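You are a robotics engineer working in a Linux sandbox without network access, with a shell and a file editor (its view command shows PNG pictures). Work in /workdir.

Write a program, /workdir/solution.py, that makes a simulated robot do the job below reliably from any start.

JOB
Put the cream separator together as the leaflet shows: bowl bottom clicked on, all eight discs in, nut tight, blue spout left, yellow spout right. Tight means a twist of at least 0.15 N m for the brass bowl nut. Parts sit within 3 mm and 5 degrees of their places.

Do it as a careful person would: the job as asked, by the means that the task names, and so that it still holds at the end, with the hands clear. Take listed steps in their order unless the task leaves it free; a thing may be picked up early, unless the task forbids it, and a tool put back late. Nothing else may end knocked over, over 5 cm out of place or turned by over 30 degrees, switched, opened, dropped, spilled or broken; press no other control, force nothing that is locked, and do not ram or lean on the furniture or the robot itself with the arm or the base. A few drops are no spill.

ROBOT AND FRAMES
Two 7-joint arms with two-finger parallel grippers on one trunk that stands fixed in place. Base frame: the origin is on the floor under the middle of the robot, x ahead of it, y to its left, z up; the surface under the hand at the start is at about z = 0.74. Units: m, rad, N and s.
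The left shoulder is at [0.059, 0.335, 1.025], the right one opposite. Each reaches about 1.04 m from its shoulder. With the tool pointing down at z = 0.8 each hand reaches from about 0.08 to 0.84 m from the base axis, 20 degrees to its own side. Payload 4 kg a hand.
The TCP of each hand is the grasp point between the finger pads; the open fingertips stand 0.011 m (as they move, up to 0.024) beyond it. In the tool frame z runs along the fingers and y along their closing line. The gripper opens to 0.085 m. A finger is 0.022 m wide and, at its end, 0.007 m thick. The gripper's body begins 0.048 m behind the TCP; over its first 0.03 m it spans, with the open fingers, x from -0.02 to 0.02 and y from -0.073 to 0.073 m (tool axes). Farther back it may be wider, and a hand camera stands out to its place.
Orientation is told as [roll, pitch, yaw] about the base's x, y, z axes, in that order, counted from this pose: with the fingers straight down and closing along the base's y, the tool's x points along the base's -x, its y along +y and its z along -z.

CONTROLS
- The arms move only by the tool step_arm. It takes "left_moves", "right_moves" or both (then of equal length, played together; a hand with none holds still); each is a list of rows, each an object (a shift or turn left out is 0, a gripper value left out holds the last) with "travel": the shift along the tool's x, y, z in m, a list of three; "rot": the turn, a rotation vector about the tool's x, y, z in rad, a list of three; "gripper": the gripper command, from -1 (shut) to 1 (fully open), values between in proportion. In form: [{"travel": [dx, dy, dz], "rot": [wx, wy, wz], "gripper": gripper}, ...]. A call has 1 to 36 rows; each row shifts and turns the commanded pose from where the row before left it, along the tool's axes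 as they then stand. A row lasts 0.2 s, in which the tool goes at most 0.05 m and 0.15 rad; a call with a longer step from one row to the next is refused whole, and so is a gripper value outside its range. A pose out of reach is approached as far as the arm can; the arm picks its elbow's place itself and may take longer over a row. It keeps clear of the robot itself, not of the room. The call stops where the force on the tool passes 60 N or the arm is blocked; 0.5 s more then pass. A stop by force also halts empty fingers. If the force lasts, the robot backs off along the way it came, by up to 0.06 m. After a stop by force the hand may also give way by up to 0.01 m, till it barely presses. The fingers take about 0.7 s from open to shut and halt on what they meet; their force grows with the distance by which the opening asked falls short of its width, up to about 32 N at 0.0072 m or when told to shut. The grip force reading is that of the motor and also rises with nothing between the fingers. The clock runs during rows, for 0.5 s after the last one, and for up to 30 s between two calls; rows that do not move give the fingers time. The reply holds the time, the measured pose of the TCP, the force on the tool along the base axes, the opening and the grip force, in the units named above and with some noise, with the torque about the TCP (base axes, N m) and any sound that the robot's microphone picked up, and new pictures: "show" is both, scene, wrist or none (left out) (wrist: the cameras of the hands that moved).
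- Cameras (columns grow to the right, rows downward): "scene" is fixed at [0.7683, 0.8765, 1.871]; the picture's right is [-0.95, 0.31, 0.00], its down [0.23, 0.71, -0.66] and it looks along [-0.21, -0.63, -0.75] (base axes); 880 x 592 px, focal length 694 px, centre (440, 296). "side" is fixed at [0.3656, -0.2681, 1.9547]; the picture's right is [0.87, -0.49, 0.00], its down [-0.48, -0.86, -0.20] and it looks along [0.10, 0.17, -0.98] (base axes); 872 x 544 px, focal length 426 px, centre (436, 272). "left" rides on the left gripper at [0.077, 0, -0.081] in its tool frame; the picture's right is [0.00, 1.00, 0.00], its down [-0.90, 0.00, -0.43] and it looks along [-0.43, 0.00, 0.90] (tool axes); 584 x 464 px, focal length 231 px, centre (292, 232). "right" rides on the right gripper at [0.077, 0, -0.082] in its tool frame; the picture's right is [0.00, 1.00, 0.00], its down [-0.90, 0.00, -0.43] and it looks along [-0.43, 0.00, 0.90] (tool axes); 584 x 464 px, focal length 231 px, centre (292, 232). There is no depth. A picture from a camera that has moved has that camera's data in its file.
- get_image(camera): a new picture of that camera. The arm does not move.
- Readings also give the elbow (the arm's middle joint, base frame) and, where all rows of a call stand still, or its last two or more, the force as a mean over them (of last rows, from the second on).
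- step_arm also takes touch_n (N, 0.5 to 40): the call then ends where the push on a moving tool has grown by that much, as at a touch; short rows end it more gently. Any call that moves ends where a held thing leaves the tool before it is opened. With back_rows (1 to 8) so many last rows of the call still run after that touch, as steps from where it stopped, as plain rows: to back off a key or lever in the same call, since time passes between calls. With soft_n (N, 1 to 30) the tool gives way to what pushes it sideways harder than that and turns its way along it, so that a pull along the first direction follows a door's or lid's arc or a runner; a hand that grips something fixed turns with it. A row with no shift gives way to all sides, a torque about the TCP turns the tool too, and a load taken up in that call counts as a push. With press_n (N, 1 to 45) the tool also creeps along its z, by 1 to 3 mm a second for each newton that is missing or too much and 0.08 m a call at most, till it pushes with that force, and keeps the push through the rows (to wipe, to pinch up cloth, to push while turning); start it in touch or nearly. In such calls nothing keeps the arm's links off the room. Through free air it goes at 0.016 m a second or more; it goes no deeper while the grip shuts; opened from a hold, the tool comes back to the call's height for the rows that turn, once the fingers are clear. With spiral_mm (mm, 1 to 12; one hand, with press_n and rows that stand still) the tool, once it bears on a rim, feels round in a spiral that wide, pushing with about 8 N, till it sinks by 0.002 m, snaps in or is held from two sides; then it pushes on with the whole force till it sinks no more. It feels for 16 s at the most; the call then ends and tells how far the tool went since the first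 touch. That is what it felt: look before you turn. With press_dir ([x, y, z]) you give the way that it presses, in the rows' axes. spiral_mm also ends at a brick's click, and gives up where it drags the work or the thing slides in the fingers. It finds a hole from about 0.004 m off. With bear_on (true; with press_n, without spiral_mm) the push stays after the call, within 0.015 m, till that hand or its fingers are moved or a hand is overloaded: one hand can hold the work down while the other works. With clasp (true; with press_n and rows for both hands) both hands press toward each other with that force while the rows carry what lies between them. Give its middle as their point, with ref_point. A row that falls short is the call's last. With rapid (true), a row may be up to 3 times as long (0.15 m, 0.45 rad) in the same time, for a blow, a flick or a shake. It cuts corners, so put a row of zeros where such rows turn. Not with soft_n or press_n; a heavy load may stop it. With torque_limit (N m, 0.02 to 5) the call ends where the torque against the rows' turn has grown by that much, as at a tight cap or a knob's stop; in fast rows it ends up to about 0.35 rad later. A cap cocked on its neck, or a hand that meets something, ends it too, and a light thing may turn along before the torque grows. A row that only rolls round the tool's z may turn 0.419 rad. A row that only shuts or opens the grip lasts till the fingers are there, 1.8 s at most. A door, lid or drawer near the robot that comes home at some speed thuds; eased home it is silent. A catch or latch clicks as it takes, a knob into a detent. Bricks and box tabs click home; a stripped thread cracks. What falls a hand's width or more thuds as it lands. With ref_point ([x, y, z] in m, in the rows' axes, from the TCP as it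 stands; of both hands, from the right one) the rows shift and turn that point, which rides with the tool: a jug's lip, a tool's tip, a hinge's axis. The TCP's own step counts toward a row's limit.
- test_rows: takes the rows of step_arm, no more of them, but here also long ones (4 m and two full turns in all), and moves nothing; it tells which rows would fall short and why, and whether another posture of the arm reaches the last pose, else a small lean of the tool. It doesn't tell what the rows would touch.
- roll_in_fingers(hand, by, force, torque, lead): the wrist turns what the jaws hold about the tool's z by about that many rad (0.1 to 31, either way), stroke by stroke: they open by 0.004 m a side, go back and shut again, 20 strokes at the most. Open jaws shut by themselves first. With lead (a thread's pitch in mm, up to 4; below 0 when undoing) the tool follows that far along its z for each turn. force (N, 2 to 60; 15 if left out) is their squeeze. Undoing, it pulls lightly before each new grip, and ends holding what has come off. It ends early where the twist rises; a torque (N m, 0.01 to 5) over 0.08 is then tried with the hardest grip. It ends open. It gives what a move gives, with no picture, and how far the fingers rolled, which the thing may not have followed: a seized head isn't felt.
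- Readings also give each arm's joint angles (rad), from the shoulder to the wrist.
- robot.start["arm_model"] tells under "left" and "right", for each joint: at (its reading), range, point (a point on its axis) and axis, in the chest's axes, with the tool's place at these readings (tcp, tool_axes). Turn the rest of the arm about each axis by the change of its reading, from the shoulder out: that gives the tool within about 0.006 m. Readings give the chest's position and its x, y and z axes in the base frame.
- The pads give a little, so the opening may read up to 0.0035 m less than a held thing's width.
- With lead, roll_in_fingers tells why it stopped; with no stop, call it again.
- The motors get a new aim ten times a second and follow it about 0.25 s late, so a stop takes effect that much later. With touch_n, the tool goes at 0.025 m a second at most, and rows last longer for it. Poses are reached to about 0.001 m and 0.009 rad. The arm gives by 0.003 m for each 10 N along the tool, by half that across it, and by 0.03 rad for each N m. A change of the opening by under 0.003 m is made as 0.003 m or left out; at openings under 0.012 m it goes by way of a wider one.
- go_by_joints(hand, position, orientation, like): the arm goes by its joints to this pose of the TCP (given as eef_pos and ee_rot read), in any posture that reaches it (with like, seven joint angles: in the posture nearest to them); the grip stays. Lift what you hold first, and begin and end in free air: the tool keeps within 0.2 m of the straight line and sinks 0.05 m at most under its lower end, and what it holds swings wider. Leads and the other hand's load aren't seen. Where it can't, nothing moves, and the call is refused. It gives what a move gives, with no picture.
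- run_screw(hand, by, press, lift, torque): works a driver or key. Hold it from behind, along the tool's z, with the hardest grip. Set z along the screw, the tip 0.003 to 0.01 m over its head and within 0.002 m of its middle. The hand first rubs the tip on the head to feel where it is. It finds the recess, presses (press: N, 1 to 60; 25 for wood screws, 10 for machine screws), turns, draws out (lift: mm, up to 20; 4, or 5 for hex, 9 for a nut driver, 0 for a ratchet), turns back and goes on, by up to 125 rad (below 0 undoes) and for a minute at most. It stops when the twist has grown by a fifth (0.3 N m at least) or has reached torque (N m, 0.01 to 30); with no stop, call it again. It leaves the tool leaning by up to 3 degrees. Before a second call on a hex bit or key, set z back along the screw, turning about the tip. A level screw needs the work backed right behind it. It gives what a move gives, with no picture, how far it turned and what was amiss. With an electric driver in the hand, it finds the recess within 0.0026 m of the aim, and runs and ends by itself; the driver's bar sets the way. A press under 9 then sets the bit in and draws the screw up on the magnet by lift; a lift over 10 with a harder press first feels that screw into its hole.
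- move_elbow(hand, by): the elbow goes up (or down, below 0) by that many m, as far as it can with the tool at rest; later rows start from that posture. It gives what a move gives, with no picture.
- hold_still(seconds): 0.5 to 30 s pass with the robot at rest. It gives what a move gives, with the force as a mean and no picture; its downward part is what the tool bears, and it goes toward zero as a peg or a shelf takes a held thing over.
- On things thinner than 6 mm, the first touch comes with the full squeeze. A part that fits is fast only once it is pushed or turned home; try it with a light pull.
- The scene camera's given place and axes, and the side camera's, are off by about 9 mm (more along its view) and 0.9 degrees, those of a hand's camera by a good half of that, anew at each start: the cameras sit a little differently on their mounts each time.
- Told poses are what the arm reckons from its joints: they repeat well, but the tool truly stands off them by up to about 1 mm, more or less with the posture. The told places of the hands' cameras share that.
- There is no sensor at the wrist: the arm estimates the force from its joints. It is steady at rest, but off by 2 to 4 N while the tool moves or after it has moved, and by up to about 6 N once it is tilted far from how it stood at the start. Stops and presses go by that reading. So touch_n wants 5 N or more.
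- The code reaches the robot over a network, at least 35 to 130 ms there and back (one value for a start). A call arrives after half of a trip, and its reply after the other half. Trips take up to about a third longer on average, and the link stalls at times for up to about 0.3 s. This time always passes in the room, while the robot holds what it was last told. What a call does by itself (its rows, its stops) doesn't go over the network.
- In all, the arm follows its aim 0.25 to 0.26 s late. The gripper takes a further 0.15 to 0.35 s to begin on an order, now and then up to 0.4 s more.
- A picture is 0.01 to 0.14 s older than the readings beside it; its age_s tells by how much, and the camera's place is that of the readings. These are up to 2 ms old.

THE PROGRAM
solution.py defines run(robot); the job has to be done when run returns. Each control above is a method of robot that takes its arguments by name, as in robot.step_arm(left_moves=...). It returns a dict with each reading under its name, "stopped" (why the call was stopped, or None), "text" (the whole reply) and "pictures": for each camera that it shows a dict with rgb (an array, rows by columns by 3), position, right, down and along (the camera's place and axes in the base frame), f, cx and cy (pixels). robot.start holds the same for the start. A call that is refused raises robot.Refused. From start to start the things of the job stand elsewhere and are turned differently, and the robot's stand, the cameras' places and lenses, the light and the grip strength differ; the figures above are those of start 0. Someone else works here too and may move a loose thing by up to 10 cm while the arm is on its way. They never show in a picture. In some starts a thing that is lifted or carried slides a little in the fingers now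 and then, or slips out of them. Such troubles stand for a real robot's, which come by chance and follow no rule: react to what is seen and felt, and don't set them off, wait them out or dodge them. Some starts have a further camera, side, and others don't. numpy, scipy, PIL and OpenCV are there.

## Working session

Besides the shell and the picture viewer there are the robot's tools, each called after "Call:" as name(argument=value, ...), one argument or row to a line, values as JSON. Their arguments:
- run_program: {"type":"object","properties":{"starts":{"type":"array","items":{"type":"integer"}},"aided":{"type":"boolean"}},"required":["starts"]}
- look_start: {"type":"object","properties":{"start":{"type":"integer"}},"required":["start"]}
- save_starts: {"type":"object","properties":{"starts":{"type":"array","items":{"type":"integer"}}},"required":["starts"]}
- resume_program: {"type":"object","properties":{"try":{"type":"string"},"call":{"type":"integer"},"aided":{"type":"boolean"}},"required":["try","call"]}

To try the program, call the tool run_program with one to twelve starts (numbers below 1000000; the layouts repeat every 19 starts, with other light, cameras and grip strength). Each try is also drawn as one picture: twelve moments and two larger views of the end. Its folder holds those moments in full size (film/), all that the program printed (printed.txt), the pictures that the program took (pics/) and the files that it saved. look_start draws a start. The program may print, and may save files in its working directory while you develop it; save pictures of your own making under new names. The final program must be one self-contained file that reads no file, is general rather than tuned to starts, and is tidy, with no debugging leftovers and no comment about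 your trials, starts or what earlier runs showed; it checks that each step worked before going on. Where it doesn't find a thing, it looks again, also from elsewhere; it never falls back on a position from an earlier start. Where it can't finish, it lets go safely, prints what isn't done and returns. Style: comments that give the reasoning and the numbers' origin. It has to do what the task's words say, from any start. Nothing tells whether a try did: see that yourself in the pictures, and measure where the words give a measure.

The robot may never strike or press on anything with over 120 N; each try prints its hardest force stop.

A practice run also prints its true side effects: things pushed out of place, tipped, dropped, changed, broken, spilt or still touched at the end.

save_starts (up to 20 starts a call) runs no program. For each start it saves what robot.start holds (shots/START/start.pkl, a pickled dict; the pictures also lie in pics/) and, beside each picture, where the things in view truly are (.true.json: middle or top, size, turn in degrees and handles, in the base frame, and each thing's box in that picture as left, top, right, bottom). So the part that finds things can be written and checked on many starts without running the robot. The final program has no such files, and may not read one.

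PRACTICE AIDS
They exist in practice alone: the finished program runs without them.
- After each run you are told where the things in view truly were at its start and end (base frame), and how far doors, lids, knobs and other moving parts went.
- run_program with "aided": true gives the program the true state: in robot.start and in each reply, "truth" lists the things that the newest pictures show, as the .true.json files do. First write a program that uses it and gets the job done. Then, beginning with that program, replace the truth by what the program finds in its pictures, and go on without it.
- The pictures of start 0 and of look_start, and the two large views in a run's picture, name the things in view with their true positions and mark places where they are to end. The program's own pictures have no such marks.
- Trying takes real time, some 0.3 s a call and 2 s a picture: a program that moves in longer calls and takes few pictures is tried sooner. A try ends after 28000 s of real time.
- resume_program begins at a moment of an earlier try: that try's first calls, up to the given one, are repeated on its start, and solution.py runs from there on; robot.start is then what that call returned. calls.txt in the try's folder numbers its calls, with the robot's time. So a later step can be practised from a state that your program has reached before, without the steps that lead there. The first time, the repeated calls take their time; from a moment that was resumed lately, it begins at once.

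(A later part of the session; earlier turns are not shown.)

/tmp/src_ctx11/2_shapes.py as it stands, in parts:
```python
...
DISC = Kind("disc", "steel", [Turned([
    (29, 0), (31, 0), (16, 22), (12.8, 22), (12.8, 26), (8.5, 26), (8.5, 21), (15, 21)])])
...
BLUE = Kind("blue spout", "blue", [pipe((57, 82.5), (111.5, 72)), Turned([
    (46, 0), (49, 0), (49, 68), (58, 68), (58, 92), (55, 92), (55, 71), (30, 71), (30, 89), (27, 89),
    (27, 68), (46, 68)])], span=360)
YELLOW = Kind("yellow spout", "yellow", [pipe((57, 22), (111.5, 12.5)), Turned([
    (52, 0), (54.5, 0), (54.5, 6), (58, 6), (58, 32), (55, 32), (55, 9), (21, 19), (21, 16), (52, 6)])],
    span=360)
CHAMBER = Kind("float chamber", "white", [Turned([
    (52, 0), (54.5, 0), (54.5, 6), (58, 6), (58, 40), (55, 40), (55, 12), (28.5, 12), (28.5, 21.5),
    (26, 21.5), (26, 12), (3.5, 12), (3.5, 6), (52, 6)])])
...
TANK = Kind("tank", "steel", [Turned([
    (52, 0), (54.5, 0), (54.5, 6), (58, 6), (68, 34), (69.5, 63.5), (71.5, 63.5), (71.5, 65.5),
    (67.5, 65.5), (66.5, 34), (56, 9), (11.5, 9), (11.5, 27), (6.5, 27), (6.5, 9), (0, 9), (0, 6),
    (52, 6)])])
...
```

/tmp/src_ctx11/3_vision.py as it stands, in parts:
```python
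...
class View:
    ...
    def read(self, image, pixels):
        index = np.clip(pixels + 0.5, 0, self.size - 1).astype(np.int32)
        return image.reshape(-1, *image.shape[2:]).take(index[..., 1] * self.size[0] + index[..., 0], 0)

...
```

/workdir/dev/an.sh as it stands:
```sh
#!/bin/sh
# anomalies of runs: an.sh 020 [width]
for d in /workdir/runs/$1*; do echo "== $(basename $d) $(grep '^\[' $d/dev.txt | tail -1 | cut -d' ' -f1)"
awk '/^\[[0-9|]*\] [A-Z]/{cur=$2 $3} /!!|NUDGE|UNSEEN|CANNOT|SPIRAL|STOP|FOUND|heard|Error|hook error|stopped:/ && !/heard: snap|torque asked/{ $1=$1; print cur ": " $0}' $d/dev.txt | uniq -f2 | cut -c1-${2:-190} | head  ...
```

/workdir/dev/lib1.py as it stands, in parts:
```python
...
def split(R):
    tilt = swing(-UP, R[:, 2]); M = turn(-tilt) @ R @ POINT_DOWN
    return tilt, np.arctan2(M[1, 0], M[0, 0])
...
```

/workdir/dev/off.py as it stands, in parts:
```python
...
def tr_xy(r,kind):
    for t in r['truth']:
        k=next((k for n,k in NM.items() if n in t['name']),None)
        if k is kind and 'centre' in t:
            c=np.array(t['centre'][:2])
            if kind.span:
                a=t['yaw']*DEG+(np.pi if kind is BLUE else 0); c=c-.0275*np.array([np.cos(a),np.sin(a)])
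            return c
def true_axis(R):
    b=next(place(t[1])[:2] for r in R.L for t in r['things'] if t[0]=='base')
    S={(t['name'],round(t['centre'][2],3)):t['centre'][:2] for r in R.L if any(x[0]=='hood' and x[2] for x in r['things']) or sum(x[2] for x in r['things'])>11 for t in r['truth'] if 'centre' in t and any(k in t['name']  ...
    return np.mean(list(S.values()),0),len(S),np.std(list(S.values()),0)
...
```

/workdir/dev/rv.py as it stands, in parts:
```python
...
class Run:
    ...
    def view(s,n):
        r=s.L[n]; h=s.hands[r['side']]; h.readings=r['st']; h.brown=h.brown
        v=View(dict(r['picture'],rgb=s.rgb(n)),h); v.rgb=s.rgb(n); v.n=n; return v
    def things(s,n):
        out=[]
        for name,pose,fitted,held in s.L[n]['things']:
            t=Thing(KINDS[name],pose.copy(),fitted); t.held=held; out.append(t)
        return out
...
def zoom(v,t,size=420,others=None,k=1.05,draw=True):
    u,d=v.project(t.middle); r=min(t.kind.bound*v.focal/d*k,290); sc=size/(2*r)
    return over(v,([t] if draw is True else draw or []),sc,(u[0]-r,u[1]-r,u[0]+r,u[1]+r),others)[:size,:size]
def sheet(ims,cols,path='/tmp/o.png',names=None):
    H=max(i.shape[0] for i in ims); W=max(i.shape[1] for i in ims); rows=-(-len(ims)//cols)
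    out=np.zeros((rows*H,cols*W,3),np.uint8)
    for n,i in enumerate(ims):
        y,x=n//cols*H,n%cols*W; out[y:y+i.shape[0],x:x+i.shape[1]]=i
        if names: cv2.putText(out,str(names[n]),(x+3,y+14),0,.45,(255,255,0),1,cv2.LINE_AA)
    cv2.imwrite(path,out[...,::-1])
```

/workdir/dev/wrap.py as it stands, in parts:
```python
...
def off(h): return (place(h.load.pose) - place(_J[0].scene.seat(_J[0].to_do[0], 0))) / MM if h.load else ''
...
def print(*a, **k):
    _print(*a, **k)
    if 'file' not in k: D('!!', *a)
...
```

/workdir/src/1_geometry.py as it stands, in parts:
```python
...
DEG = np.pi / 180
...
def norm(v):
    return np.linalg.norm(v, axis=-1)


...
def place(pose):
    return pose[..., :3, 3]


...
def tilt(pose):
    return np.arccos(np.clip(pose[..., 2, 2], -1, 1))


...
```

```bash
cd /workdir; cat dev/pl.py; cat dev/t65.py; cat dev/t67.py; cat dev/states.py; cat dev/x31.py; dev/an.sh 034_start133 200 60 | tail -45
```

```text
"""planner replay"""
exec(open('/workdir/dev/bh.py').read())
def desc(p):
    l, f = lean_and_facing(p); return '(%.3f,%.3f,%.3f f%d l%d)' % (*place(p), f / DEG, norm(l) / DEG)
def mkscene(T):
    b=next(t for t in T if t.kind is BASE); T.sort(key=lambda t:t is not b); x,y=place(b.pose)[:2]
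    return Scene(np.float32([(x-.24,y-.635),(x+.435,y-.635),(x+.435,y+.635),(x-.24,y+.635)]),T)
def mkhands(R=None):
    hs=[]
    for s in ('left','right'):
        h=Hand(None,{s+'_ee_rot':[0,0,0],s+'_eef_pos':[0,0,0]},s); h.pose=h.home; h.readings={s+'_joint angles':[0]*7,s+'_opening':.085}; h.camera=R.hands[s].camera if R else None; hs.append(h)
    return hs
def topview(sc,path='/tmp/o.png'):
    im=np.full((800,1400,3),230,np.uint8); f=lambda p:np.c_[700-p[:,1]*1000,1100-p[:,0]*1000].astype(np.int32)
    cv2.polylines(im,[f(sc.table)],True,(0,0,0))
    for t in sc.things:
        p=f(t.footprint()[:,0]); cv2.polylines(im,[p],True,(200,0,0)); cv2.putText(im,t.kind.name[:9],tuple(int(a) for a in p.mean(0)-(25,0)),0,.4,(0,0,0))
    cv2.imwrite(path,cv2.resize(im[100:],None,fx=.7,fy=.7,interpolation=cv2.INTER_AREA))
exec(open('/workdir/dev/pl.py').read())
def load(p):
    T=[Thing(KINDS[n],q,f) for n,q,f in pickle.load(open(p,'rb'))]; th=T[-1]; return mkscene(T),th
def choose(sc,hs,th,step,n=3):
    t0=time.time(); k=0
    for margin in MARGINS:
        sc.margin=margin
        for leg in Planner(sc,th,step).options(hs):
            hand,grip=leg.hand,replace(leg.grip,pose=inverse(th.pose)@leg.start)
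            way=sc.route(hand,raised(leg.start,sc.lift(th)),raised(leg.end,leg.hover),grip.width,th,grip)
            out=sc.way_in(th,leg.grip,leg.start); before=shift(*LIFT*out)@leg.start
            vp=next(sc.viewpoints(hand,th,leg.start,.14+1.2*th.kind.bound),None)
            come=None if vp is None else sc.route(hand,vp,before,grip.gap)
            print('  m%d'%(margin/MM),hand.side,'c%.1f'%leg.cost,desc(leg.start),desc(leg.end),'seat' if leg.rest is None else 'stop %d'%(tilt(leg.rest)/DEG),'out',out,'way',way and len(way),'come',come and len(come),'%.0fs'%(time.time()-t0))
            k+=1
            if k>=n: return
if __name__=='__main__':
    R=Run('030*114'); hs=mkhands(R)
    sc,th=load('/tmp/s114.pkl'); print(114); choose(sc,hs,th,STEPS[0])
    sc,th=load('/tmp/s111.pkl'); print(111,sc.offset(th)/MM); choose(sc,hs,th,STEPS[-1])
    for run,n in (('030*107',166),('030*110',161),('030*118',156)):
        R=Run(run); T=R.things(n); sc=mkscene(T); th=sc.loose(PLUG)[0]; print(run,sc.offset(th)/MM); choose(sc,hs,th,STEPS[-1])
exec(open('/workdir/dev/t65.py').read().split('if __name__')[0])
R=Run('030*114'); hs=mkhands(R)
sc,th=load('/tmp/s111.pkl'); print(axis(th.pose), th.middle/MM, sc.base.middle/MM); topview(sc)
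for m in MARGINS:
  sc.margin=m; P=Planner(sc,th,STEPS[-1])
  for h in hs:
    for g in GRIPS[PLUG]+ROUGH_GRIPS[PLUG]:
        c,t=P.best_turn(h,g,th.pose,True)
        if np.isfinite(c): print(m,h.side,g.width,round(tilt(g.pose@DOWN)/DEG),'%.1f'%c,desc(t))
sc.margin=MM
for h in hs:
    for g in GRIPS[PLUG]+ROUGH_GRIPS[PLUG]:
        tools=th.pose@spin(np.arange(0,360,15)*DEG)@g.pose; st=h.strain(tools); out=[]
        for t,s in zip(tools,st):
            if np.isfinite(s) and sc.height(t,g.gap)>0: out.append('%s h%.0f in%d r%.0f'%(desc(t)[19:],sc.height(t,g.gap)/MM,sc.way_in(th,g,t) is not None,sc.room(raised(t,np.array([0,.015,.035])),g.gap,th)/MM))
        if out and h.side=='left': print(g.width,round(tilt(g.pose@DOWN)/DEG),out[:5])
"""states.py run:view ... -> dev/x_state.py with restore(job) for whichever moment is resumed"""
exec(open('/workdir/dev/pl.py').read())
import base64
B={}
for a in sys.argv[1:]:
    run,n=a.split(':'); n=int(n); R=Run(run); r=R.L[n]
    calls=[l.split() for l in open(R.dir+'/calls.txt') if 'get_image' in l]
    B[float(calls[n][1])]=dict(things=r['things'],mounts={s:(h.mount,h.camera) for s,h in R.hands.items()},side=r['side'])
    print(R.dir.split('/')[-1],'call',calls[n][0],calls[n][1],r['by'],r['side'],[t[0] for t in r['things'] if t[2]][-2:],'held',[t[0] for t in r['things'] if t[3]])
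open('/workdir/dev/x_state.py','w').write('''
import base64
_BB = pickle.loads(base64.b64decode(%r))
_KINDS = {k.name: k for k in list(globals().values()) if isinstance(k, Kind)}
def restore(job):
    _B = _BB[min(_BB, key=lambda t: abs(t - job.robot.start['t']))]
    T = [Thing(_KINDS[n], p, f) for n, p, f, h in _B['things']]
    b = next(t for t in T if t.kind is BASE); T.sort(key=lambda t: (t is not b, not t.fitted, t.pose[2, 3])); x, y = place(b.pose)[:2]
    job.scene = Scene(np.float32([(x - .24, y - .635), (x + .435, y - .635), (x + .435, y + .635), (x - .24, y + .635)]), T)
    for h in job.hands: h.mount, h.camera = _B['mounts'][h.side]; h.heard = 'snap'
    job.to_do = STEPS[sum(t.fitted for t in T) - 1:]; job.tight = True
    return next(h for h in job.hands if h.side == _B['side'])
''' % base64.b64encode(pickle.dumps(B)).decode())

def assemble(job):
    hand = restore(job); job.to_do = STEPS[1:]
    job.now.placed = job.scene.seated(RING)
    _g = Hand.glide
    def g(s, *a, **k):
        r = _g(s, *a, **k)
        if k.get('touch_n') == 7 and sys._getframe(1).f_code.co_name == 'sweep': D('   sweep', s.side, desc(a[0]), r, s.reading('wrist_force'))
        return r
    Hand.glide = g
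    while not job.finish(STEPS[1]): pass
    D('RING DONE', terr(job.scene.seated(RING)))
Job.assemble = assemble
Job.leave = lambda s: None
== 034_start133 [753|2044]
DISCleft: [631|1703] !! disc: stopped in row 34 (left hand): the held thing left the tool; the commanded pose is now the measured one
DISCleft: [632|1707] ['heard: thud']
DISCleft: [651|1759] !! disc: the disc isn't seen in its seat
DISCleft: [666|1795] FOUND [('disc', array([ 525.8, -373.1, 753. ]), 0, False)]
DISCleft: [715|1948] !! disc: no way is found to pick up the disc
DISCleft: [728|1977] FOUND [('disc', array([ 526. , -373.6, 767.5]), 151, True)]
DISCleft: [728|1979] !! disc: no way is found to pick up the disc
DISCleft: [735|1998] FOUND [('disc', array([ 525.8, -374.2, 754. ]), 16, True)]
DISCleft: [735|1999] !! disc: no way is found to pick up the disc
DISCleft: [746|2028] FOUND [('disc', array([ 525.6, -373.5, 764.8]), 152, True)]
DISCleft: [746|2030] !! disc: no way is found to pick up the disc
DISCleft: [746|2030] !! Gave up: the disc couldn't be put in. Not done: disc, top disc, hood, nut, blue spout, yellow spout, float chamber, float, tank, plug
```

```bash
cd /workdir; cat > dev/t72.py <<'E'
exec(open('/workdir/dev/t65.py').read().split('if __name__')[0])
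R=Run('034*133'); print(len(R.L))
for n in range(len(R.L)-34,len(R.L)):
    r=R.L[n]; print(n,r['by'],r['side'],[ (t[0],np.round(t[1][:3,3]*1000).tolist(),round(tilt(t[1])/DEG)) for t in r['things'] if t[0]=='disc' and not t[2]])
E
python dev/t72.py; ls runs/034_start133; tail -30 runs/034_start133/dev.txt | cut -c1-200
```

```text
101
67 look_at<look_round right [('disc', [522.0, 233.0, 740.0], 0), ('disc', [493.0, 368.0, 740.0], 0), ('disc', [426.0, 235.0, 740.0], 0), ('disc', [618.0, 345.0, 740.0], 0)]
68 take<bring right [('disc', [522.0, 232.0, 740.0], 0), ('disc', [493.0, 368.0, 740.0], 0), ('disc', [426.0, 235.0, 740.0], 0), ('disc', [618.0, 345.0, 740.0], 0)]
69 take<bring right [('disc', [522.0, 231.0, 775.0], 0), ('disc', [493.0, 368.0, 740.0], 0), ('disc', [426.0, 235.0, 740.0], 0), ('disc', [618.0, 345.0, 740.0], 0)]
70 aim<insert right [('disc', [637.0, -130.0, 928.0], 0), ('disc', [493.0, 368.0, 740.0], 0), ('disc', [426.0, 235.0, 740.0], 0), ('disc', [618.0, 345.0, 740.0], 0)]
71 insert<bring right [('disc', [637.0, -130.0, 841.0], 0), ('disc', [493.0, 368.0, 740.0], 0), ('disc', [426.0, 235.0, 740.0], 0), ('disc', [618.0, 345.0, 740.0], 0)]
72 look_at<look_round right [('disc', [493.0, 368.0, 740.0], 0), ('disc', [426.0, 235.0, 740.0], 0), ('disc', [618.0, 345.0, 740.0], 0)]
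73 look_at<look_round right [('disc', [493.0, 368.0, 740.0], 0), ('disc', [426.0, 235.0, 740.0], 0), ('disc', [618.0, 345.0, 740.0], 0)]
74 look_at<look_round right [('disc', [493.0, 368.0, 740.0], 0), ('disc', [426.0, 235.0, 740.0], 0), ('disc', [618.0, 345.0, 740.0], 0)]
75 take<bring right [('disc', [493.0, 368.0, 740.0], 0), ('disc', [426.0, 234.0, 740.0], 0), ('disc', [618.0, 345.0, 740.0], 0)]
76 take<bring right [('disc', [493.0, 368.0, 740.0], 0), ('disc', [426.0, 234.0, 774.0], 0), ('disc', [618.0, 345.0, 740.0], 0)]
77 aim<insert right [('disc', [493.0, 368.0, 740.0], 0), ('disc', [638.0, -131.0, 926.0], 0), ('disc', [618.0, 345.0, 740.0], 0)]
78 insert<bring right [('disc', [493.0, 368.0, 740.0], 0), ('disc', [638.0, -129.0, 847.0], 0), ('disc', [618.0, 345.0, 740.0], 0)]
79 look_at<look_round right [('disc', [493.0, 368.0, 740.0], 0), ('disc', [618.0, 345.0, 740.0], 0)]
80 look_at<look_round right [('disc', [493.0, 368.0, 740.0], 0), ('disc', [618.0, 345.0, 740.0], 0)]
81 look_at<look_round left [('disc', [493.0, 368.0, 740.0], 0), ('disc', [618.0, 345.0, 740.0], 0)]
82 take<bring left [('disc', [493.0, 368.0, 740.0], 0), ('disc', [618.0, 345.0, 740.0], 0)]
83 take<bring left [('disc', [493.0, 368.0, 740.0], 0), ('disc', [617.0, 345.0, 774.0], 0)]
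84 look_at<look_round left [('disc', [493.0, 368.0, 740.0], 0)]
85 look_at<look_round left [('disc', [493.0, 368.0, 740.0], 0)]
86 look_at<search left [('disc', [493.0, 368.0, 740.0], 0)]
87 look_at<search right [('disc', [493.0, 368.0, 740.0], 0)]
88 look_at<look_round left [('disc', [493.0, 368.0, 740.0], 0), ('disc', [526.0, -373.0, 740.0], 0)]
89 take<bring left [('disc', [493.0, 368.0, 740.0], 0), ('disc', [526.0, -373.0, 740.0], 0)]
90 take<bring left [('disc', [493.0, 369.0, 774.0], 0), ('disc', [526.0, -373.0, 740.0], 0)]
91 aim<insert left [('disc', [636.0, -130.0, 926.0], 0), ('disc', [526.0, -373.0, 740.0], 0)]
92 insert<bring left [('disc', [637.0, -130.0, 852.0], 0), ('disc', [526.0, -373.0, 740.0], 0)]
93 look_at<look_round left [('disc', [526.0, -373.0, 740.0], 0)]
94 look_at<look_round left [('disc', [526.0, -373.0, 740.0], 0)]
95 look_at<search right []
96 look_at<search right []
97 look_at<search right []
98 look_at<search right []
99 look_at<search right []
100 look_at<search right []
calls.txt
dev.txt
film
film.png
pics
printed.txt
solution.py
views00.pkl
views01.pkl
views02.pkl
[632|1707]      ['heard: thud']
[635|1714]   check1 0.69 v84 off [-0.5  1.  -0.7] axis [-0.5  1. ] tilt 0.6  seat err [-0.5 -0.4  6. ] tilt 0.0/0
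[638|1723]   check2 0.71 v85 off [-0.8  0.7 -1.4] axis [-0.8  0.7] tilt 0.4  seat err [-0.5 -0.4  6. ] tilt 0.0/0
[651|1759]   STIR False err [-0.5 -0.4  6. ] tilt 0.0/0
[651|1759] !! disc: the disc isn't seen in its seat
[666|1795]   FOUND [('disc', array([ 525.8, -373.1,  753. ]), 0, False)]
[666|1800]   NOWAY
[675|1814] DISC left c1.0 (0.487,0.368,0.785 f0 l15) (0.633,-0.125,0.898 f-45 l15)  seat
[677|1818]   inspect v88 0.75 err [-1.2  0.3 -0. ] tilt 0.0/0 
[689|1839]   fingers 0.61 v90 err [-0.4  0.4  0.3] tilt 0.3/0 op 24.0 chg [ 1.6 -0.7  1.1] 0.4
[689|1840]   held left c0.9 (0.486,0.368,0.818 f0 l15) (0.631,-0.124,0.898 f-45 l15)  seat
[697|1866]   fingers 0.58 v91 err [-0.2  0.4  0.3] tilt 0.3/0 op 24.0 chg [-0.1  0.   0.2] 0.2
[697|1866]   host 0.65 moved [0.2 0.1] at [ 637.7 -129.3]
[707|1909]   lower  [ -0.2  -0.2 112.1] [-1.1 -0.6  1.5]
[707|1911]   fingers 0.54 v92 err [-0.8  0.1 -0.1] tilt 0.4/1 op 24.0 chg [ 0.2 -0.1 -0. ] 0.7
[712|1936]   check1 0.67 v93 off [-0.8 -0.4  0.4] axis [-0.8 -0.4] tilt 0.5  seat err [-0.3  0.7  0. ] tilt 0.0/0
[715|1944]   check2 0.72 v94 off [-1.1 -0.5 -0.3] axis [-1.1 -0.5] tilt 0.3  seat err [-0.3  0.7  0. ] tilt 0.0/0
[715|1948]   NOWAY
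[715|1948] !! disc: no way is found to pick up the disc
[728|1977]   FOUND [('disc', array([ 526. , -373.6,  767.5]), 151, True)]
[728|1979]   NOWAY
[728|1979] !! disc: no way is found to pick up the disc
[735|1998]   FOUND [('disc', array([ 525.8, -374.2,  754. ]), 16, True)]
[735|1999]   NOWAY
[735|1999] !! disc: no way is found to pick up the disc
[746|2028]   FOUND [('disc', array([ 525.6, -373.5,  764.8]), 152, True)]
[746|2030]   NOWAY
[746|2030] !! disc: no way is found to pick up the disc
[746|2030] !! Gave up: the disc couldn't be put in. Not done: disc, top disc, hood, nut, blue spout, yellow spout, float chamber, float, tank, plug
[753|2044] END peak MB 227 cpu 75
```

```bash
cd /workdir; cat > dev/t72.py <<'E'
exec(open('/workdir/dev/t65.py').read().split('if __name__')[0])
R=Run('034*133'); T=R.things(94); d=[t for t in T if t.kind is DISC and not t.fitted][0]
ims=[]
for n in (86,87,95,96,97,98,99,100):
    v=R.view(n); ims.append(zoom(v,d,330,k=4,draw=False))
sheet(ims,4)
E
python dev/t72.py; grep -i -A30 "at its end\|truly" runs/034_start133/printed.txt | head -5
```

```text
(no output)
```

View /tmp/o.png

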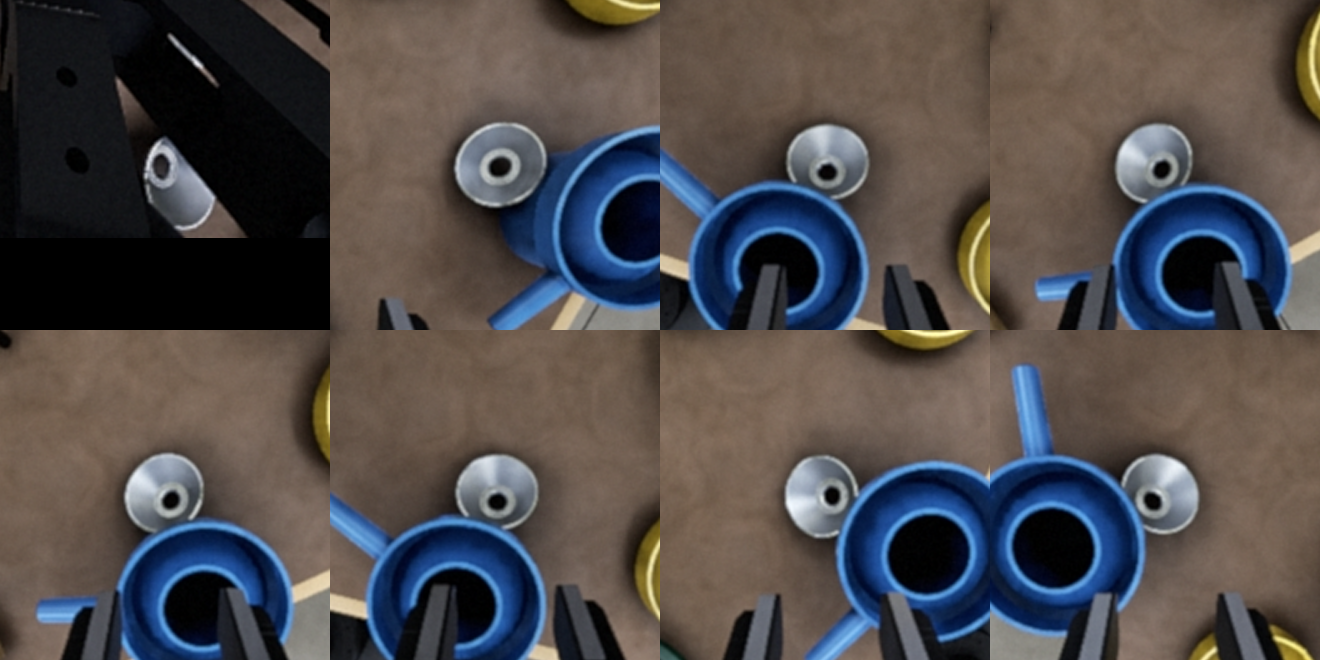

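```bash
cd /workdir; cat dev/off.py; python dev/off.py '034*' 2>/dev/null; cat dev/wrap.py | head -150
```

```text
"""true offsets of the upper parts from the bowl's axis: off.py run..."""
exec(open('/workdir/dev/pl.py').read())
NM={'blue':BLUE,'yellow':YELLOW,'chamber':CHAMBER,'red float':FLOAT,'tank':TANK,'plug':PLUG,'hood':HOOD}
def tr_xy(r,kind):
    for t in r['truth']:
        k=next((k for n,k in NM.items() if n in t['name']),None)
        if k is kind and 'centre' in t:
            c=np.array(t['centre'][:2])
            if kind.span:
                a=t['yaw']*DEG+(np.pi if kind is BLUE else 0); c=c-.0275*np.array([np.cos(a),np.sin(a)])
            return c
def true_axis(R):
    b=next(place(t[1])[:2] for r in R.L for t in r['things'] if t[0]=='base')
    S={(t['name'],round(t['centre'][2],3)):t['centre'][:2] for r in R.L if any(x[0]=='hood' and x[2] for x in r['things']) or sum(x[2] for x in r['things'])>11 for t in r['truth'] if 'centre' in t and any(k in t['name'] for k in ('disc','ring','hood')) and norm(b-t['centre'][:2])<.005 and t['centre'][2]<.89}
    return np.mean(list(S.values()),0),len(S),np.std(list(S.values()),0)
if __name__=='__main__':
  for g in sys.argv[1:]:
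    for d in sorted(glob.glob('/workdir/runs/'+g)):
        try: R=Run(d.split('/')[-1]); ax,n,sd=true_axis(R)
        except Exception as e: continue
        if not n: continue
        s=''
        for k in (BLUE,YELLOW,CHAMBER,FLOAT,TANK,PLUG):
            seen=[tr_xy(r,k) for r in R.L if tr_xy(r,k) is not None and any(x[0]==k.name and x[2] for x in r['things'])]
            if seen: s+=' %s %s>%s'%(k.name[-7:].split()[0][:4],(seen[0]-ax)*1000,(seen[-1]-ax)*1000)
        print(d.split('/')[-1][4:],s.replace('  ',' '))
start119  e [-0.7 -0.2]>[ 0.3 -0.2] w [-0.2 1.7]>[ 0.8 -1.3] cham [-0.7 1.3]>[ 0.3 -1.7] floa [-0.7 0.3]>[-0.7 -1.7] tank [-0.7 -0.7]>[-0.7 -0.7]
start120  e [-1.1 -0.3]>[-0.6 -0.3] w [0.9 0.7]>[0.9 0.7] cham [0.9 1.2]>[-1.1 1.2] floa [-0.1 0.2]>[-0.1 1.2] tank [-1.1 0.2]>[-1.1 2.2]
start122  e [-2.  0.6]>[-1.5 0.7] w [0.5 1.6]>[-2.  2.6] cham [-0.5 1.1]>[-2.5 2.1] floa [-0.5 1.1]>[-2.5 1.1] tank [-0.5 0.1]>[-1.5 2.1]
start123  e [-1.3 1.9]>[ 0.2 -0.1] w [-1.2 3.7]>[0.7 0.9] cham [ 0.7 -0.6]>[ 0.7 -0.6] floa [ 0.7 -0.6]>[ 0.7 -0.6] tank [ 1.7 -0.6]>[ 0.7 -0.6]
start124  e [-1.4 -0.2]>[-1.9 -0.2] w [-2.5 -0.3]>[-1.4 -1.3] cham [-1.4 -1.7]>[-0.4 -0.7] floa [-0.4 -0.7]>[-0.4 -0.7] tank [ 0.6 -1.7]>[ 0.6 -0.7]
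start126  e [0.7 0.6]>[ 0.7 -0.4] w [0.4 0.4]>[ 2.2 -1.4] cham [ 1.7 -0.9]>[ 0.7 -0.9] floa [ 0.7 -1.9]>[ 0.7 -1.9] tank [-0.3 -0.9]>[ 0.7 -1.9]
start129  e [-0.2 -1.3]>[0.2 0.7] w [-2.8 1.7]>[1.2 1.7] cham [1.7 1.2]>[1.7 1.2] floa [1.7 1.2]>[1.7 1.2] tank [0.7 0.2]>[0.7 1.2]
start130  e [ 0.6 -1.1]>[ 1.6 -0.1] w [-1.4 -0.2]>[1.6 0.9] cham [-0.4 -0.6]>[1.6 0.4] floa [0.6 0.4]>[1.6 1.4] tank [-0.4 2.4]>[0.6 1.4]
start135  e [-0.3 0.8]>[0.2 0.8] w [-1.3 -0.3]>[-1.3 -0.3] cham [-2.3 0.3]>[-0.3 1.3] floa [-2.3 0.3]>[-0.3 1.3] tank [-0.3 1.3]>[-0.3 1.3]
start136  e [-1.8 -1.1]>[-1.8 -1.1] w [-0.8 -0.1]>[-0.8 -0.1] cham [-0.4 -0.6]>[-2.4 -0.6] floa [-0.4 -0.6]>[-1.4 -0.6] tank [-1.4 0.4]>[-3.4 -0.6]


# ===== dev wrapper =====
import pickle, time, traceback, sys
np.set_printoptions(precision=1, suppress=True, linewidth=200)
_LOGF = open('dev.txt', 'w'); _T0 = time.time(); _V = []; _J = []
def D(*a): print('[%d|%d]' % (_J[0].hands[0].readings.get('t', 0), time.time() - _T0), *a, file=_LOGF, flush=True)
def desc(p):
    l, f = lean_and_facing(p); return '(%.3f,%.3f,%.3f f%d l%d)' % (*place(p), f / DEG, norm(l) / DEG)
_NAMES = {'rubber ring': RING, 'top disc': TOP_DISC, 'separator disc': DISC, 'hood': HOOD, 'blue': BLUE, 'yellow': YELLOW, 'chamber': CHAMBER, 'red float': FLOAT, 'tank': TANK, 'nut': NUT, 'plug': PLUG, 'bottom': BOTTOM}
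_TR = [[]]
def terr(th):
    best = None
    for t in _TR[0]:
        k = next((k for n, k in _NAMES.items() if n in t['name']), None)
        if k is th.kind and 'centre' in t:
            c = moved(th.pose, (th.kind.middle + [.0275 * (k.span > 0), 0, 0])[None])[0]; e = c - t['centre']
            if best is None or norm(e) < norm(best[0]): best = e, t
    return 'no truth' if best is None else 'err %s tilt %.1f/%s' % (best[0] / MM, tilt(th.pose) / DEG, best[1].get('tilt'))
def _dump(r):
    with open('views%02d.pkl' % ((len(_V) - 1) // 50), 'ab') as f: pickle.dump(r, f)
def look(self):
    r = self.robot.get_image(camera=self.side); _TR[0] = r.get('truth', []); p = r['pictures'][self.side]
    v = View(p, self); v.n = len(_V)
    _V.append(0); _dump(dict(side=self.side, picture=dict(p, rgb=cv2.imencode('.png', p['rgb'])[1]), st={k: x for k, x in self.readings.items() if k.startswith(self.side)}, truth=_TR[0], by=sys._getframe(1).f_code.co_name + '<' + sys._getframe(2).f_code.co_name,
                   things=[(t.kind.name, t.pose.copy(), t.fitted, t is self.load) for t in (_J[0].scene.things if _J[0].scene else [])], mount=self.mount, camera=self.camera, brown=self.brown))
    return v
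Hand.look = look
def hook(cls, name, after):
    f = getattr(cls, name)
    def g(self, *a, **k):
        r = f(self, *a, **k)
        try: after(self, r, *a, **k)
        except Exception as e: D('hook error', name, repr(e))
        return r
    setattr(cls, name, g)
_match = match; _M = [0]
def match(*a, **k):
    _M[0] = _match(*a, **k); _M[1:] = [a[0].pose.copy()]; return _M[0]
_settle = settle; _F = [0]
def settle(*a):
    _F[0] = _settle(*a); return _F[0]
def fitnow(th, v): return '%.2f v%d' % (_match(replace(th), [v], _J[0].scene.but(th)), v.n)
hook(Job, 'take_stock', lambda s, r, v: D('survey', [(place(h.mount) / MM, rotation_vector(h.mount) / DEG * 10) for h in s.hands], 'missing', [t.kind.name for t in s.missing], 'propped', [t.kind.name for t in s.scene.things if t.propped], 'base', place(s.scene.base.pose) / MM, 'n', len(s.scene.things)))
hook(Job, 'choose', lambda s, r, th, st, holder=None, to_seat=True: D('  NOWAY') if r is None else D('  held' if holder else th.kind.name.upper(), r.hand.side, 'c%.1f' % r.cost, desc(r.start), desc(r.end), 'TIGHT' * (s.scene.margin < .005), 'seat' if r.rest is None else 'STOP tilt %d>%d>%d' % (tilt(th.pose) / DEG, tilt(r.end @ inverse(r.grip.pose)) / DEG, tilt(r.rest) / DEG)))
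hook(Job, 'inspect', lambda s, r, h, th, like: D('  inspect v%d %.2f' % (len(_V) - 1, _F[0]), terr(th), 'PROPPED' * th.propped))
_ff = Job.seen_in_fingers
def ff(s, h, v):
    a = inverse(h.grip.pose); m = h.load.kind.middle[None]
    r = _ff(s, h, v); b = inverse(h.grip.pose)
    D('  fingers' if r else '  UNSEEN', fitnow(h.load, v), terr(h.load), 'op %.1f' % (h.opening / MM), 'chg', (moved(b, m) - moved(a, m))[0] / MM, '%.1f' % (norm(rotation_vector(b @ inverse(a))) / DEG))
    return r
Job.seen_in_fingers = ff
_fh = Job.find_separator
def fh(s, v, st):
    b = place(s.scene.base.pose).copy(); _fh(s, v, st); a = place(s.scene.base.pose); D('  host %.2f' % _M[0], 'moved', (a - b)[:2] / MM, 'at', a[:2] / MM)
Job.find_separator = fh
def off(h): return (place(h.load.pose) - place(_J[0].scene.seat(_J[0].to_do[0], 0))) / MM if h.load else ''
hook(Job, 'lower', lambda s, r, h, *a: D('  lower', 'TOUCH' if r else '', off(h), h.reading('wrist_force')))
hook(Hand, 'step', lambda h, r, *a, **k: 'spiral_mm' in k and D('  SPIRAL', off(h), r[:70]))
hook(Hand, 'unfold', lambda h, r: _J[0].scene and D('  UNFOLD', h.side, h.reading('joint angles')))
hook(Job, 'set_down', lambda s, r, *a: D('  set down'))
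_fit_of = fit_of
def fit_of(seen, views, others):
    r = _fit_of(seen, views, others); f = sys._getframe(1)
    if f.f_code.co_name == 'check': _J[0].report(f.f_locals['thing'], seen, r, views)
    return r
Job.report = lambda s, th, seen, fit, views: D('  check%d %.2f v%d' % (len(views), fit, len(_V) - 1), 'off', (seen.middle - th.middle) / MM, 'axis', s.scene.offset(seen)[:2] / MM, 'tilt %.1f' % (tilt(seen.pose) / DEG), 'turn %d' % (wrap(heading(seen.pose) - heading(th.pose)) / DEG) * int(th.aimed), 'seat', terr(th))
hook(Job, 'search', lambda s, r: D('  FOUND', [(t.kind.name, t.middle / MM, round(tilt(t.pose) / DEG), t.propped) for t in s.scene.things[-1:]]))
hook(Job, 'sweep', lambda s, r, ring, seen: D('  SWEPT', terr(ring)))
hook(Job, 'click', lambda s, r, *a: D('  click'))
def why(s, g):
    poses = s.path(g); poses = poses[np.unique(np.linspace(0, len(poses) - 1, 37).round().astype(int))]
    try: return s.robot.test_rows(**{s.side + '_moves': rows_between(poses)})['text'].replace('\n', ' ')[:170]
    except Exception as e: return repr(e)[:150]
hook(Hand, 'can_follow', lambda s, r, g: r or D('  CANNOT', s.side, desc(g[0]), desc(g[-1]), why(s, g)))
def noted(s, r, reply, aim=None):
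    x = [l[:150] for l in reply['text'].split('\n') if l.startswith(('heard', 'fingers rolled')) or ('stopped' in l and 'as was asked' not in l and 'sank' not in l)]
    if x: D('    ', x)
hook(Hand, 'note', noted)
_call = Hand.call
def call(s, control, *a, **k):
    try: return _call(s, control, *a, **k)
    except Trouble as t: D('  REFUSED', str(t)[:260]); raise
Hand.call = call
_print = print
def print(*a, **k):
    _print(*a, **k)
    if 'file' not in k: D('!!', *a)
_glide = Hand.glide; _E = []
def glide(s, *g, **k):
    d = norm(place(g[-1]) - place(s.pose)); r = _glide(s, *g, **k); e = inverse(g[-1]) @ s.pose
    if not r: _E.append((d / MM, norm(place(e)) / MM, norm(rotation_vector(e)) / DEG))
    return r
Hand.glide = glide
_init = Job.__init__
def init(s, robot): _init(s, robot); _J.append(s)
Job.__init__ = init
_run = run
def run(robot):
    try: _run(robot)
    except BaseException: D(traceback.format_exc()); _print(traceback.format_exc()[-150:])
    finally:
        import resource; D('END peak MB', resource.getrusage(0).ru_maxrss // 1024, 'cpu %d' % time.process_time())
def uppers():
    b = place(_J[0].scene.base.pose)[:2]; out = []
    for t in _TR[0]:
        k = next((k for n, k in _NAMES.items() if n in t['name']), None)
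        if k in (BLUE, YELLOW, CHAMBER, TANK, FLOAT, PLUG) and 'centre' in t:
            c = np.array(t['centre'][:2])
            if k.span: a = (t['yaw'] + 180 * (k is BLUE)) * DEG; c = c - .0275 * np.array([np.cos(a), np.sin(a)])
            out.append('%s %s%s' % (k.name[-5:] if not k.span else k.name[:4], (c - b) / MM, ' y%.0f' % t['yaw'] if k.span else ''))
    return ' '.join(sorted(out))
hook(Job, 'sight', lambda s, r, h, st: D('  SIGHT', st.kind.name[:4], 'turned %.1f' % (r[1] / DEG), s.scene.offset(r[0])[:2] / MM, 'v%d' % (len(_V) - 1), '|', uppers()))
hook(Job, 'turn_spout', lambda s, r, h, st: D('  turned', 'op %.1f' % (h.opening / MM), h.reading('wrist_force'), h.reading('moment') * 10))
_hanging = hanging
def hanging(d, *a):
    r = _hanging(d, *a); D('  HANG', r is not None and 'low side %d' % (np.arctan2(*axis(r.pose)[1::-1]) / DEG), terr(d)); return r
hook(Scene, 'low_route', lambda s, r, h, g: r is None and g[2, 3] > h.pose[2, 3] + .08 and D('  NOLOW'))
hook(Job, 'stir', lambda s, r, d: D('  STIR', r, terr(d)))
```

```bash
cd /workdir; cat > dev/t73.py <<'E'
exec(open('/workdir/dev/off.py').read().split("if __name__")[0])
for g in sys.argv[1:]:
    R=Run(g); ax,n,sd=true_axis(R); print(g,n,sd*1000)
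    for i,r in enumerate(R.L):
        if any(x[0]=='blue spout' and x[2] for x in r['things']):
            b=next(place(t[1])[:2] for t in r['things'] if t[0]=='base')
            held=[x[0] for x in r['things'] if x[3]]
            s=''
            for k in (BLUE,YELLOW,CHAMBER,TANK):
                p=tr_xy(r,k)
                if p is not None and norm(p-ax)<.008: s+=' %s %s'%(k.name[:3] if k is not CHAMBER else 'cha',(p-ax)*1000)
            if s and ('insert' in r['by'] or 'sight' in r['by'] or 'look_at' in r['by']): print(i,r['by'][:12],r['side'][0],held,'base',(b-ax)*1000,s.replace('  ',' '))
E
python dev/t73.py '034*122' '034*136' 2>/dev/null
```

```text
034*122 15 [0.5 0.3]
127 look_at<look r [] base [-1.3  1.5]  blu [-2.  0.6]
128 look_at<look r [] base [0.4 1.1]  blu [-2.  0.6]
129 look_at<look r [] base [-0.   1.3]  blu [-2.  0.6]
132 aim<insert r ['yellow spout'] base [-0.   1.3]  blu [-2.  0.6]
133 insert<bring r ['yellow spout'] base [-0.4  1.6]  blu [-2.  0.6] yel [-1.1 0.6]
134 look_at<look r [] base [-0.4  1.6]  blu [-0.5 -0.3] yel [0.5 1.6]
135 look_at<look r [] base [-0.2  1.4]  blu [-0.5 -0.3] yel [0.5 1.6]
136 look_at<look r [] base [-0.2  1. ]  blu [-0.5 -0.3] yel [0.5 1.6]
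139 aim<insert r ['float chamber'] base [-0.2  1. ]  blu [-0.5 -0.3] yel [0.5 1.6]
140 insert<bring r ['float chamber'] base [-0.2  1.3]  blu [-0.5 -0.3] yel [0.5 1.6] cha [-0.5 1.1]
141 look_at<look r [] base [-0.2  1.3]  blu [-0.5 -0.3] yel [-0.5 1.6] cha [-0.5 1.1]
142 look_at<look r [] base [-0.2  1.3]  blu [-0.5 -0.3] yel [-0.5 1.6] cha [-0.5 1.1]
143 look_at<look r [] base [-0.2  1.3]  blu [-0.5 -0.3] yel [-0.5 1.6] cha [-0.5 1.1]
146 aim<insert r ['float'] base [-0.2  1.3]  blu [-0.5 -0.3] yel [-0.5 1.6] cha [-0.5 1.1]
147 insert<bring r ['float'] base [0.1 1.4]  blu [-0.5 -0.3] yel [-0.5 1.6] cha [-0.5 1.1]
148 look_at<look r [] base [0.1 1.4]  blu [-0.5 -0.3] yel [-0.5 1.6] cha [-0.5 1.1]
149 look_at<look r [] base [0.1 1.4]  blu [-0.5 -0.3] yel [-0.5 1.6] cha [-0.5 1.1]
150 look_at<look r [] base [0.1 1.4]  blu [-0.5 -0.3] yel [-0.5 1.6] cha [-0.5 1.1]
153 aim<insert r ['tank'] base [0.1 1.4]  blu [-0.5 -0.3] yel [-0.5 1.6] cha [-0.5 1.1]
154 insert<bring r ['tank'] base [-0.   1.3]  blu [-0.5 -0.3] yel [0.5 1.6] cha [-0.5 1.1] tan [-0.5 0.1]
155 look_at<look r [] base [-0.   1.3]  blu [-0.5 -0.3] yel [0.5 1.6] cha [-0.5 1.1] tan [-0.5 0.1]
156 look_at<look r [] base [-0.   1.3]  blu [-0.5 -0.3] yel [0.5 1.6] cha [-0.5 1.1] tan [-0.5 0.1]
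157 look_at<look r [] base [-0.   1.3]  blu [-0.5 -0.3] yel [0.5 1.6] cha [-0.5 1.1] tan [-0.5 0.1]
160 aim<insert r ['plug'] base [-0.   1.3]  blu [-0.5 -0.3] yel [0.5 1.6] cha [-0.5 1.1] tan [-0.5 0.1]
161 insert<bring r ['plug'] base [0.2 1.3]  blu [-0.5 -0.3] yel [0.5 1.6] cha [-0.5 1.1] tan [0.5 1.1]
162 look_at<look r [] base [0.2 1.3]  blu [-0.5 -0.3] yel [0.5 1.6] cha [-0.5 1.1] tan [0.5 1.1]
163 look_at<look r [] base [0.2 1.3]  blu [-0.5 -0.3] yel [0.5 1.6] cha [-0.5 1.1] tan [0.5 1.1]
164 sight<g l [] base [0.2 1.3]  blu [-0.5 -0.3] yel [0.5 1.6] cha [-0.5 1.1] tan [0.5 1.1]
165 sight<g l [] base [0.2 1.3]  blu [-0.5 -0.3] yel [0.5 1.6] cha [-0.5 1.1] tan [0.5 1.1]
166 sight<g r [] base [0.2 1.3]  blu [-1.  0.6] yel [-1.5 2.6] cha [-1.5 1.1] tan [-0.5 1.1]
167 sight<g l [] base [0.2 1.3]  blu [-1.5 0.7] yel [-2.  2.6] cha [-2.5 2.1] tan [-1.5 2.1]
168 sight<g r [] base [0.2 1.3]  blu [-1.5 0.7] yel [-2.  2.6] cha [-2.5 2.1] tan [-1.5 2.1]
169 look_at<look r [] base [0.2 1.3]  blu [-1.5 0.7] yel [-2.  2.6] cha [-2.5 2.1] tan [-1.5 2.1]
170 look_at<look r [] base [0.2 1.3]  blu [-1.5 0.7] yel [-2.  2.6] cha [-2.5 2.1] tan [-1.5 2.1]
034*136 17 [0.5 0.5]
124 look_at<look l [] base [-2.4 -1.3]  blu [-1.8 -1.1]
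125 look_at<look l [] base [-0.3 -0.3]  blu [-1.8 -1.1]
126 look_at<look r [] base [-0.2 -0.2]  blu [-1.8 -1.1]
129 aim<insert r ['yellow spout'] base [-0.2 -0.2]  blu [-1.8 -1.1]
130 insert<bring r ['yellow spout'] base [-0.7  0.5]  blu [-1.8 -1.1] yel [-0.8 -1.1]
131 look_at<look r [] base [-0.7  0.5]  blu [-1.8 -1.1] yel [-0.8 -0.1]
132 look_at<look r [] base [-1.7  0.1]  blu [-1.8 -1.1] yel [-0.8 -0.1]
133 look_at<look r [] base [-1.9 -0.5]  blu [-1.8 -1.1] yel [-0.8 -0.1]
136 aim<insert r ['float chamber'] base [-1.9 -0.5]  blu [-1.8 -1.1] yel [-0.8 -0.1]
137 insert<bring r ['float chamber'] base [-1.5  0.3]  blu [-1.8 -1.1] yel [-0.8 -0.1] cha [-1.4 -1.6]
138 look_at<look r [] base [-1.5  0.3]  blu [-1.8 -1.1] yel [-0.8 -0.1] cha [-0.4 -0.6]
139 look_at<look r [] base [-1.5  0.3]  blu [-1.8 -1.1] yel [-0.8 -0.1] cha [-0.4 -0.6]
140 look_at<look r [] base [-1.5  0.3]  blu [-1.8 -1.1] yel [-0.8 -0.1] cha [-0.4 -0.6]
143 aim<insert r ['float'] base [-1.5  0.3]  blu [-1.8 -1.1] yel [-0.8 -0.1] cha [-0.4 -0.6]
144 insert<bring r ['float'] base [-1.3 -0.4]  blu [-1.8 -1.1] yel [-0.8 -0.1] cha [-0.4 -0.6]
145 look_at<look r [] base [-1.3 -0.4]  blu [-1.8 -1.1] yel [-0.8 -0.1] cha [-0.4 -0.6]
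146 look_at<look r [] base [-1.3 -0.4]  blu [-1.8 -1.1] yel [-0.8 -0.1] cha [-0.4 -0.6]
147 look_at<look r [] base [-1.3 -0.4]  blu [-1.8 -1.1] yel [-0.8 -0.1] cha [-0.4 -0.6]
150 aim<insert r ['tank'] base [-1.3 -0.4]  blu [-1.8 -1.1] yel [-0.8 -0.1] cha [-0.4 -0.6]
151 insert<bring r ['tank'] base [-1.9  0.2]  blu [-1.8 -1.1] yel [-0.8 -0.1] cha [-0.4 -0.6] tan [-1.4 0.4]
152 look_at<look r [] base [-1.9  0.2]  blu [-1.8 -1.1] yel [-0.8 -0.1] cha [-0.4 -0.6] tan [-1.4 0.4]
153 look_at<look r [] base [-1.9  0.2]  blu [-1.8 -1.1] yel [-0.8 -0.1] cha [-0.4 -0.6] tan [-1.4 0.4]
154 look_at<look r [] base [-1.9  0.2]  blu [-1.8 -1.1] yel [-0.8 -0.1] cha [-0.4 -0.6] tan [-1.4 0.4]
155 look_at<look r [] base [-1.9  0.2]  blu [-1.8 -1.1] yel [-0.8 -0.1] cha [-0.4 -0.6] tan [-1.4 0.4]
158 aim<insert r ['plug'] base [-1.9  0.2]  blu [-1.8 -1.1] yel [-0.8 -0.1] cha [-0.4 -0.6] tan [-1.4 0.4]
159 insert<bring r ['plug'] base [-2.5 -0.3]  blu [-1.8 -1.1] yel [-0.8 -0.1] cha [-2.4 -0.6] tan [-3.4 -0.6]
160 look_at<look r [] base [-2.5 -0.3]  blu [-1.8 -1.1] yel [-0.8 -0.1] cha [-2.4 -0.6] tan [-3.4 -0.6]
161 look_at<look r [] base [-2.5 -0.3]  blu [-1.8 -1.1] yel [-0.8 -0.1] cha [-2.4 -0.6] tan [-3.4 -0.6]
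162 sight<g l [] base [-2.5 -0.3]  blu [-1.8 -1.1] yel [-0.8 -0.1] cha [-2.4 -0.6] tan [-3.4 -0.6]
163 sight<g r [] base [-2.5 -0.3]  blu [-1.8 -1.1] yel [-0.8 -0.1] cha [-2.4 -0.6] tan [-3.4 -0.6]
```

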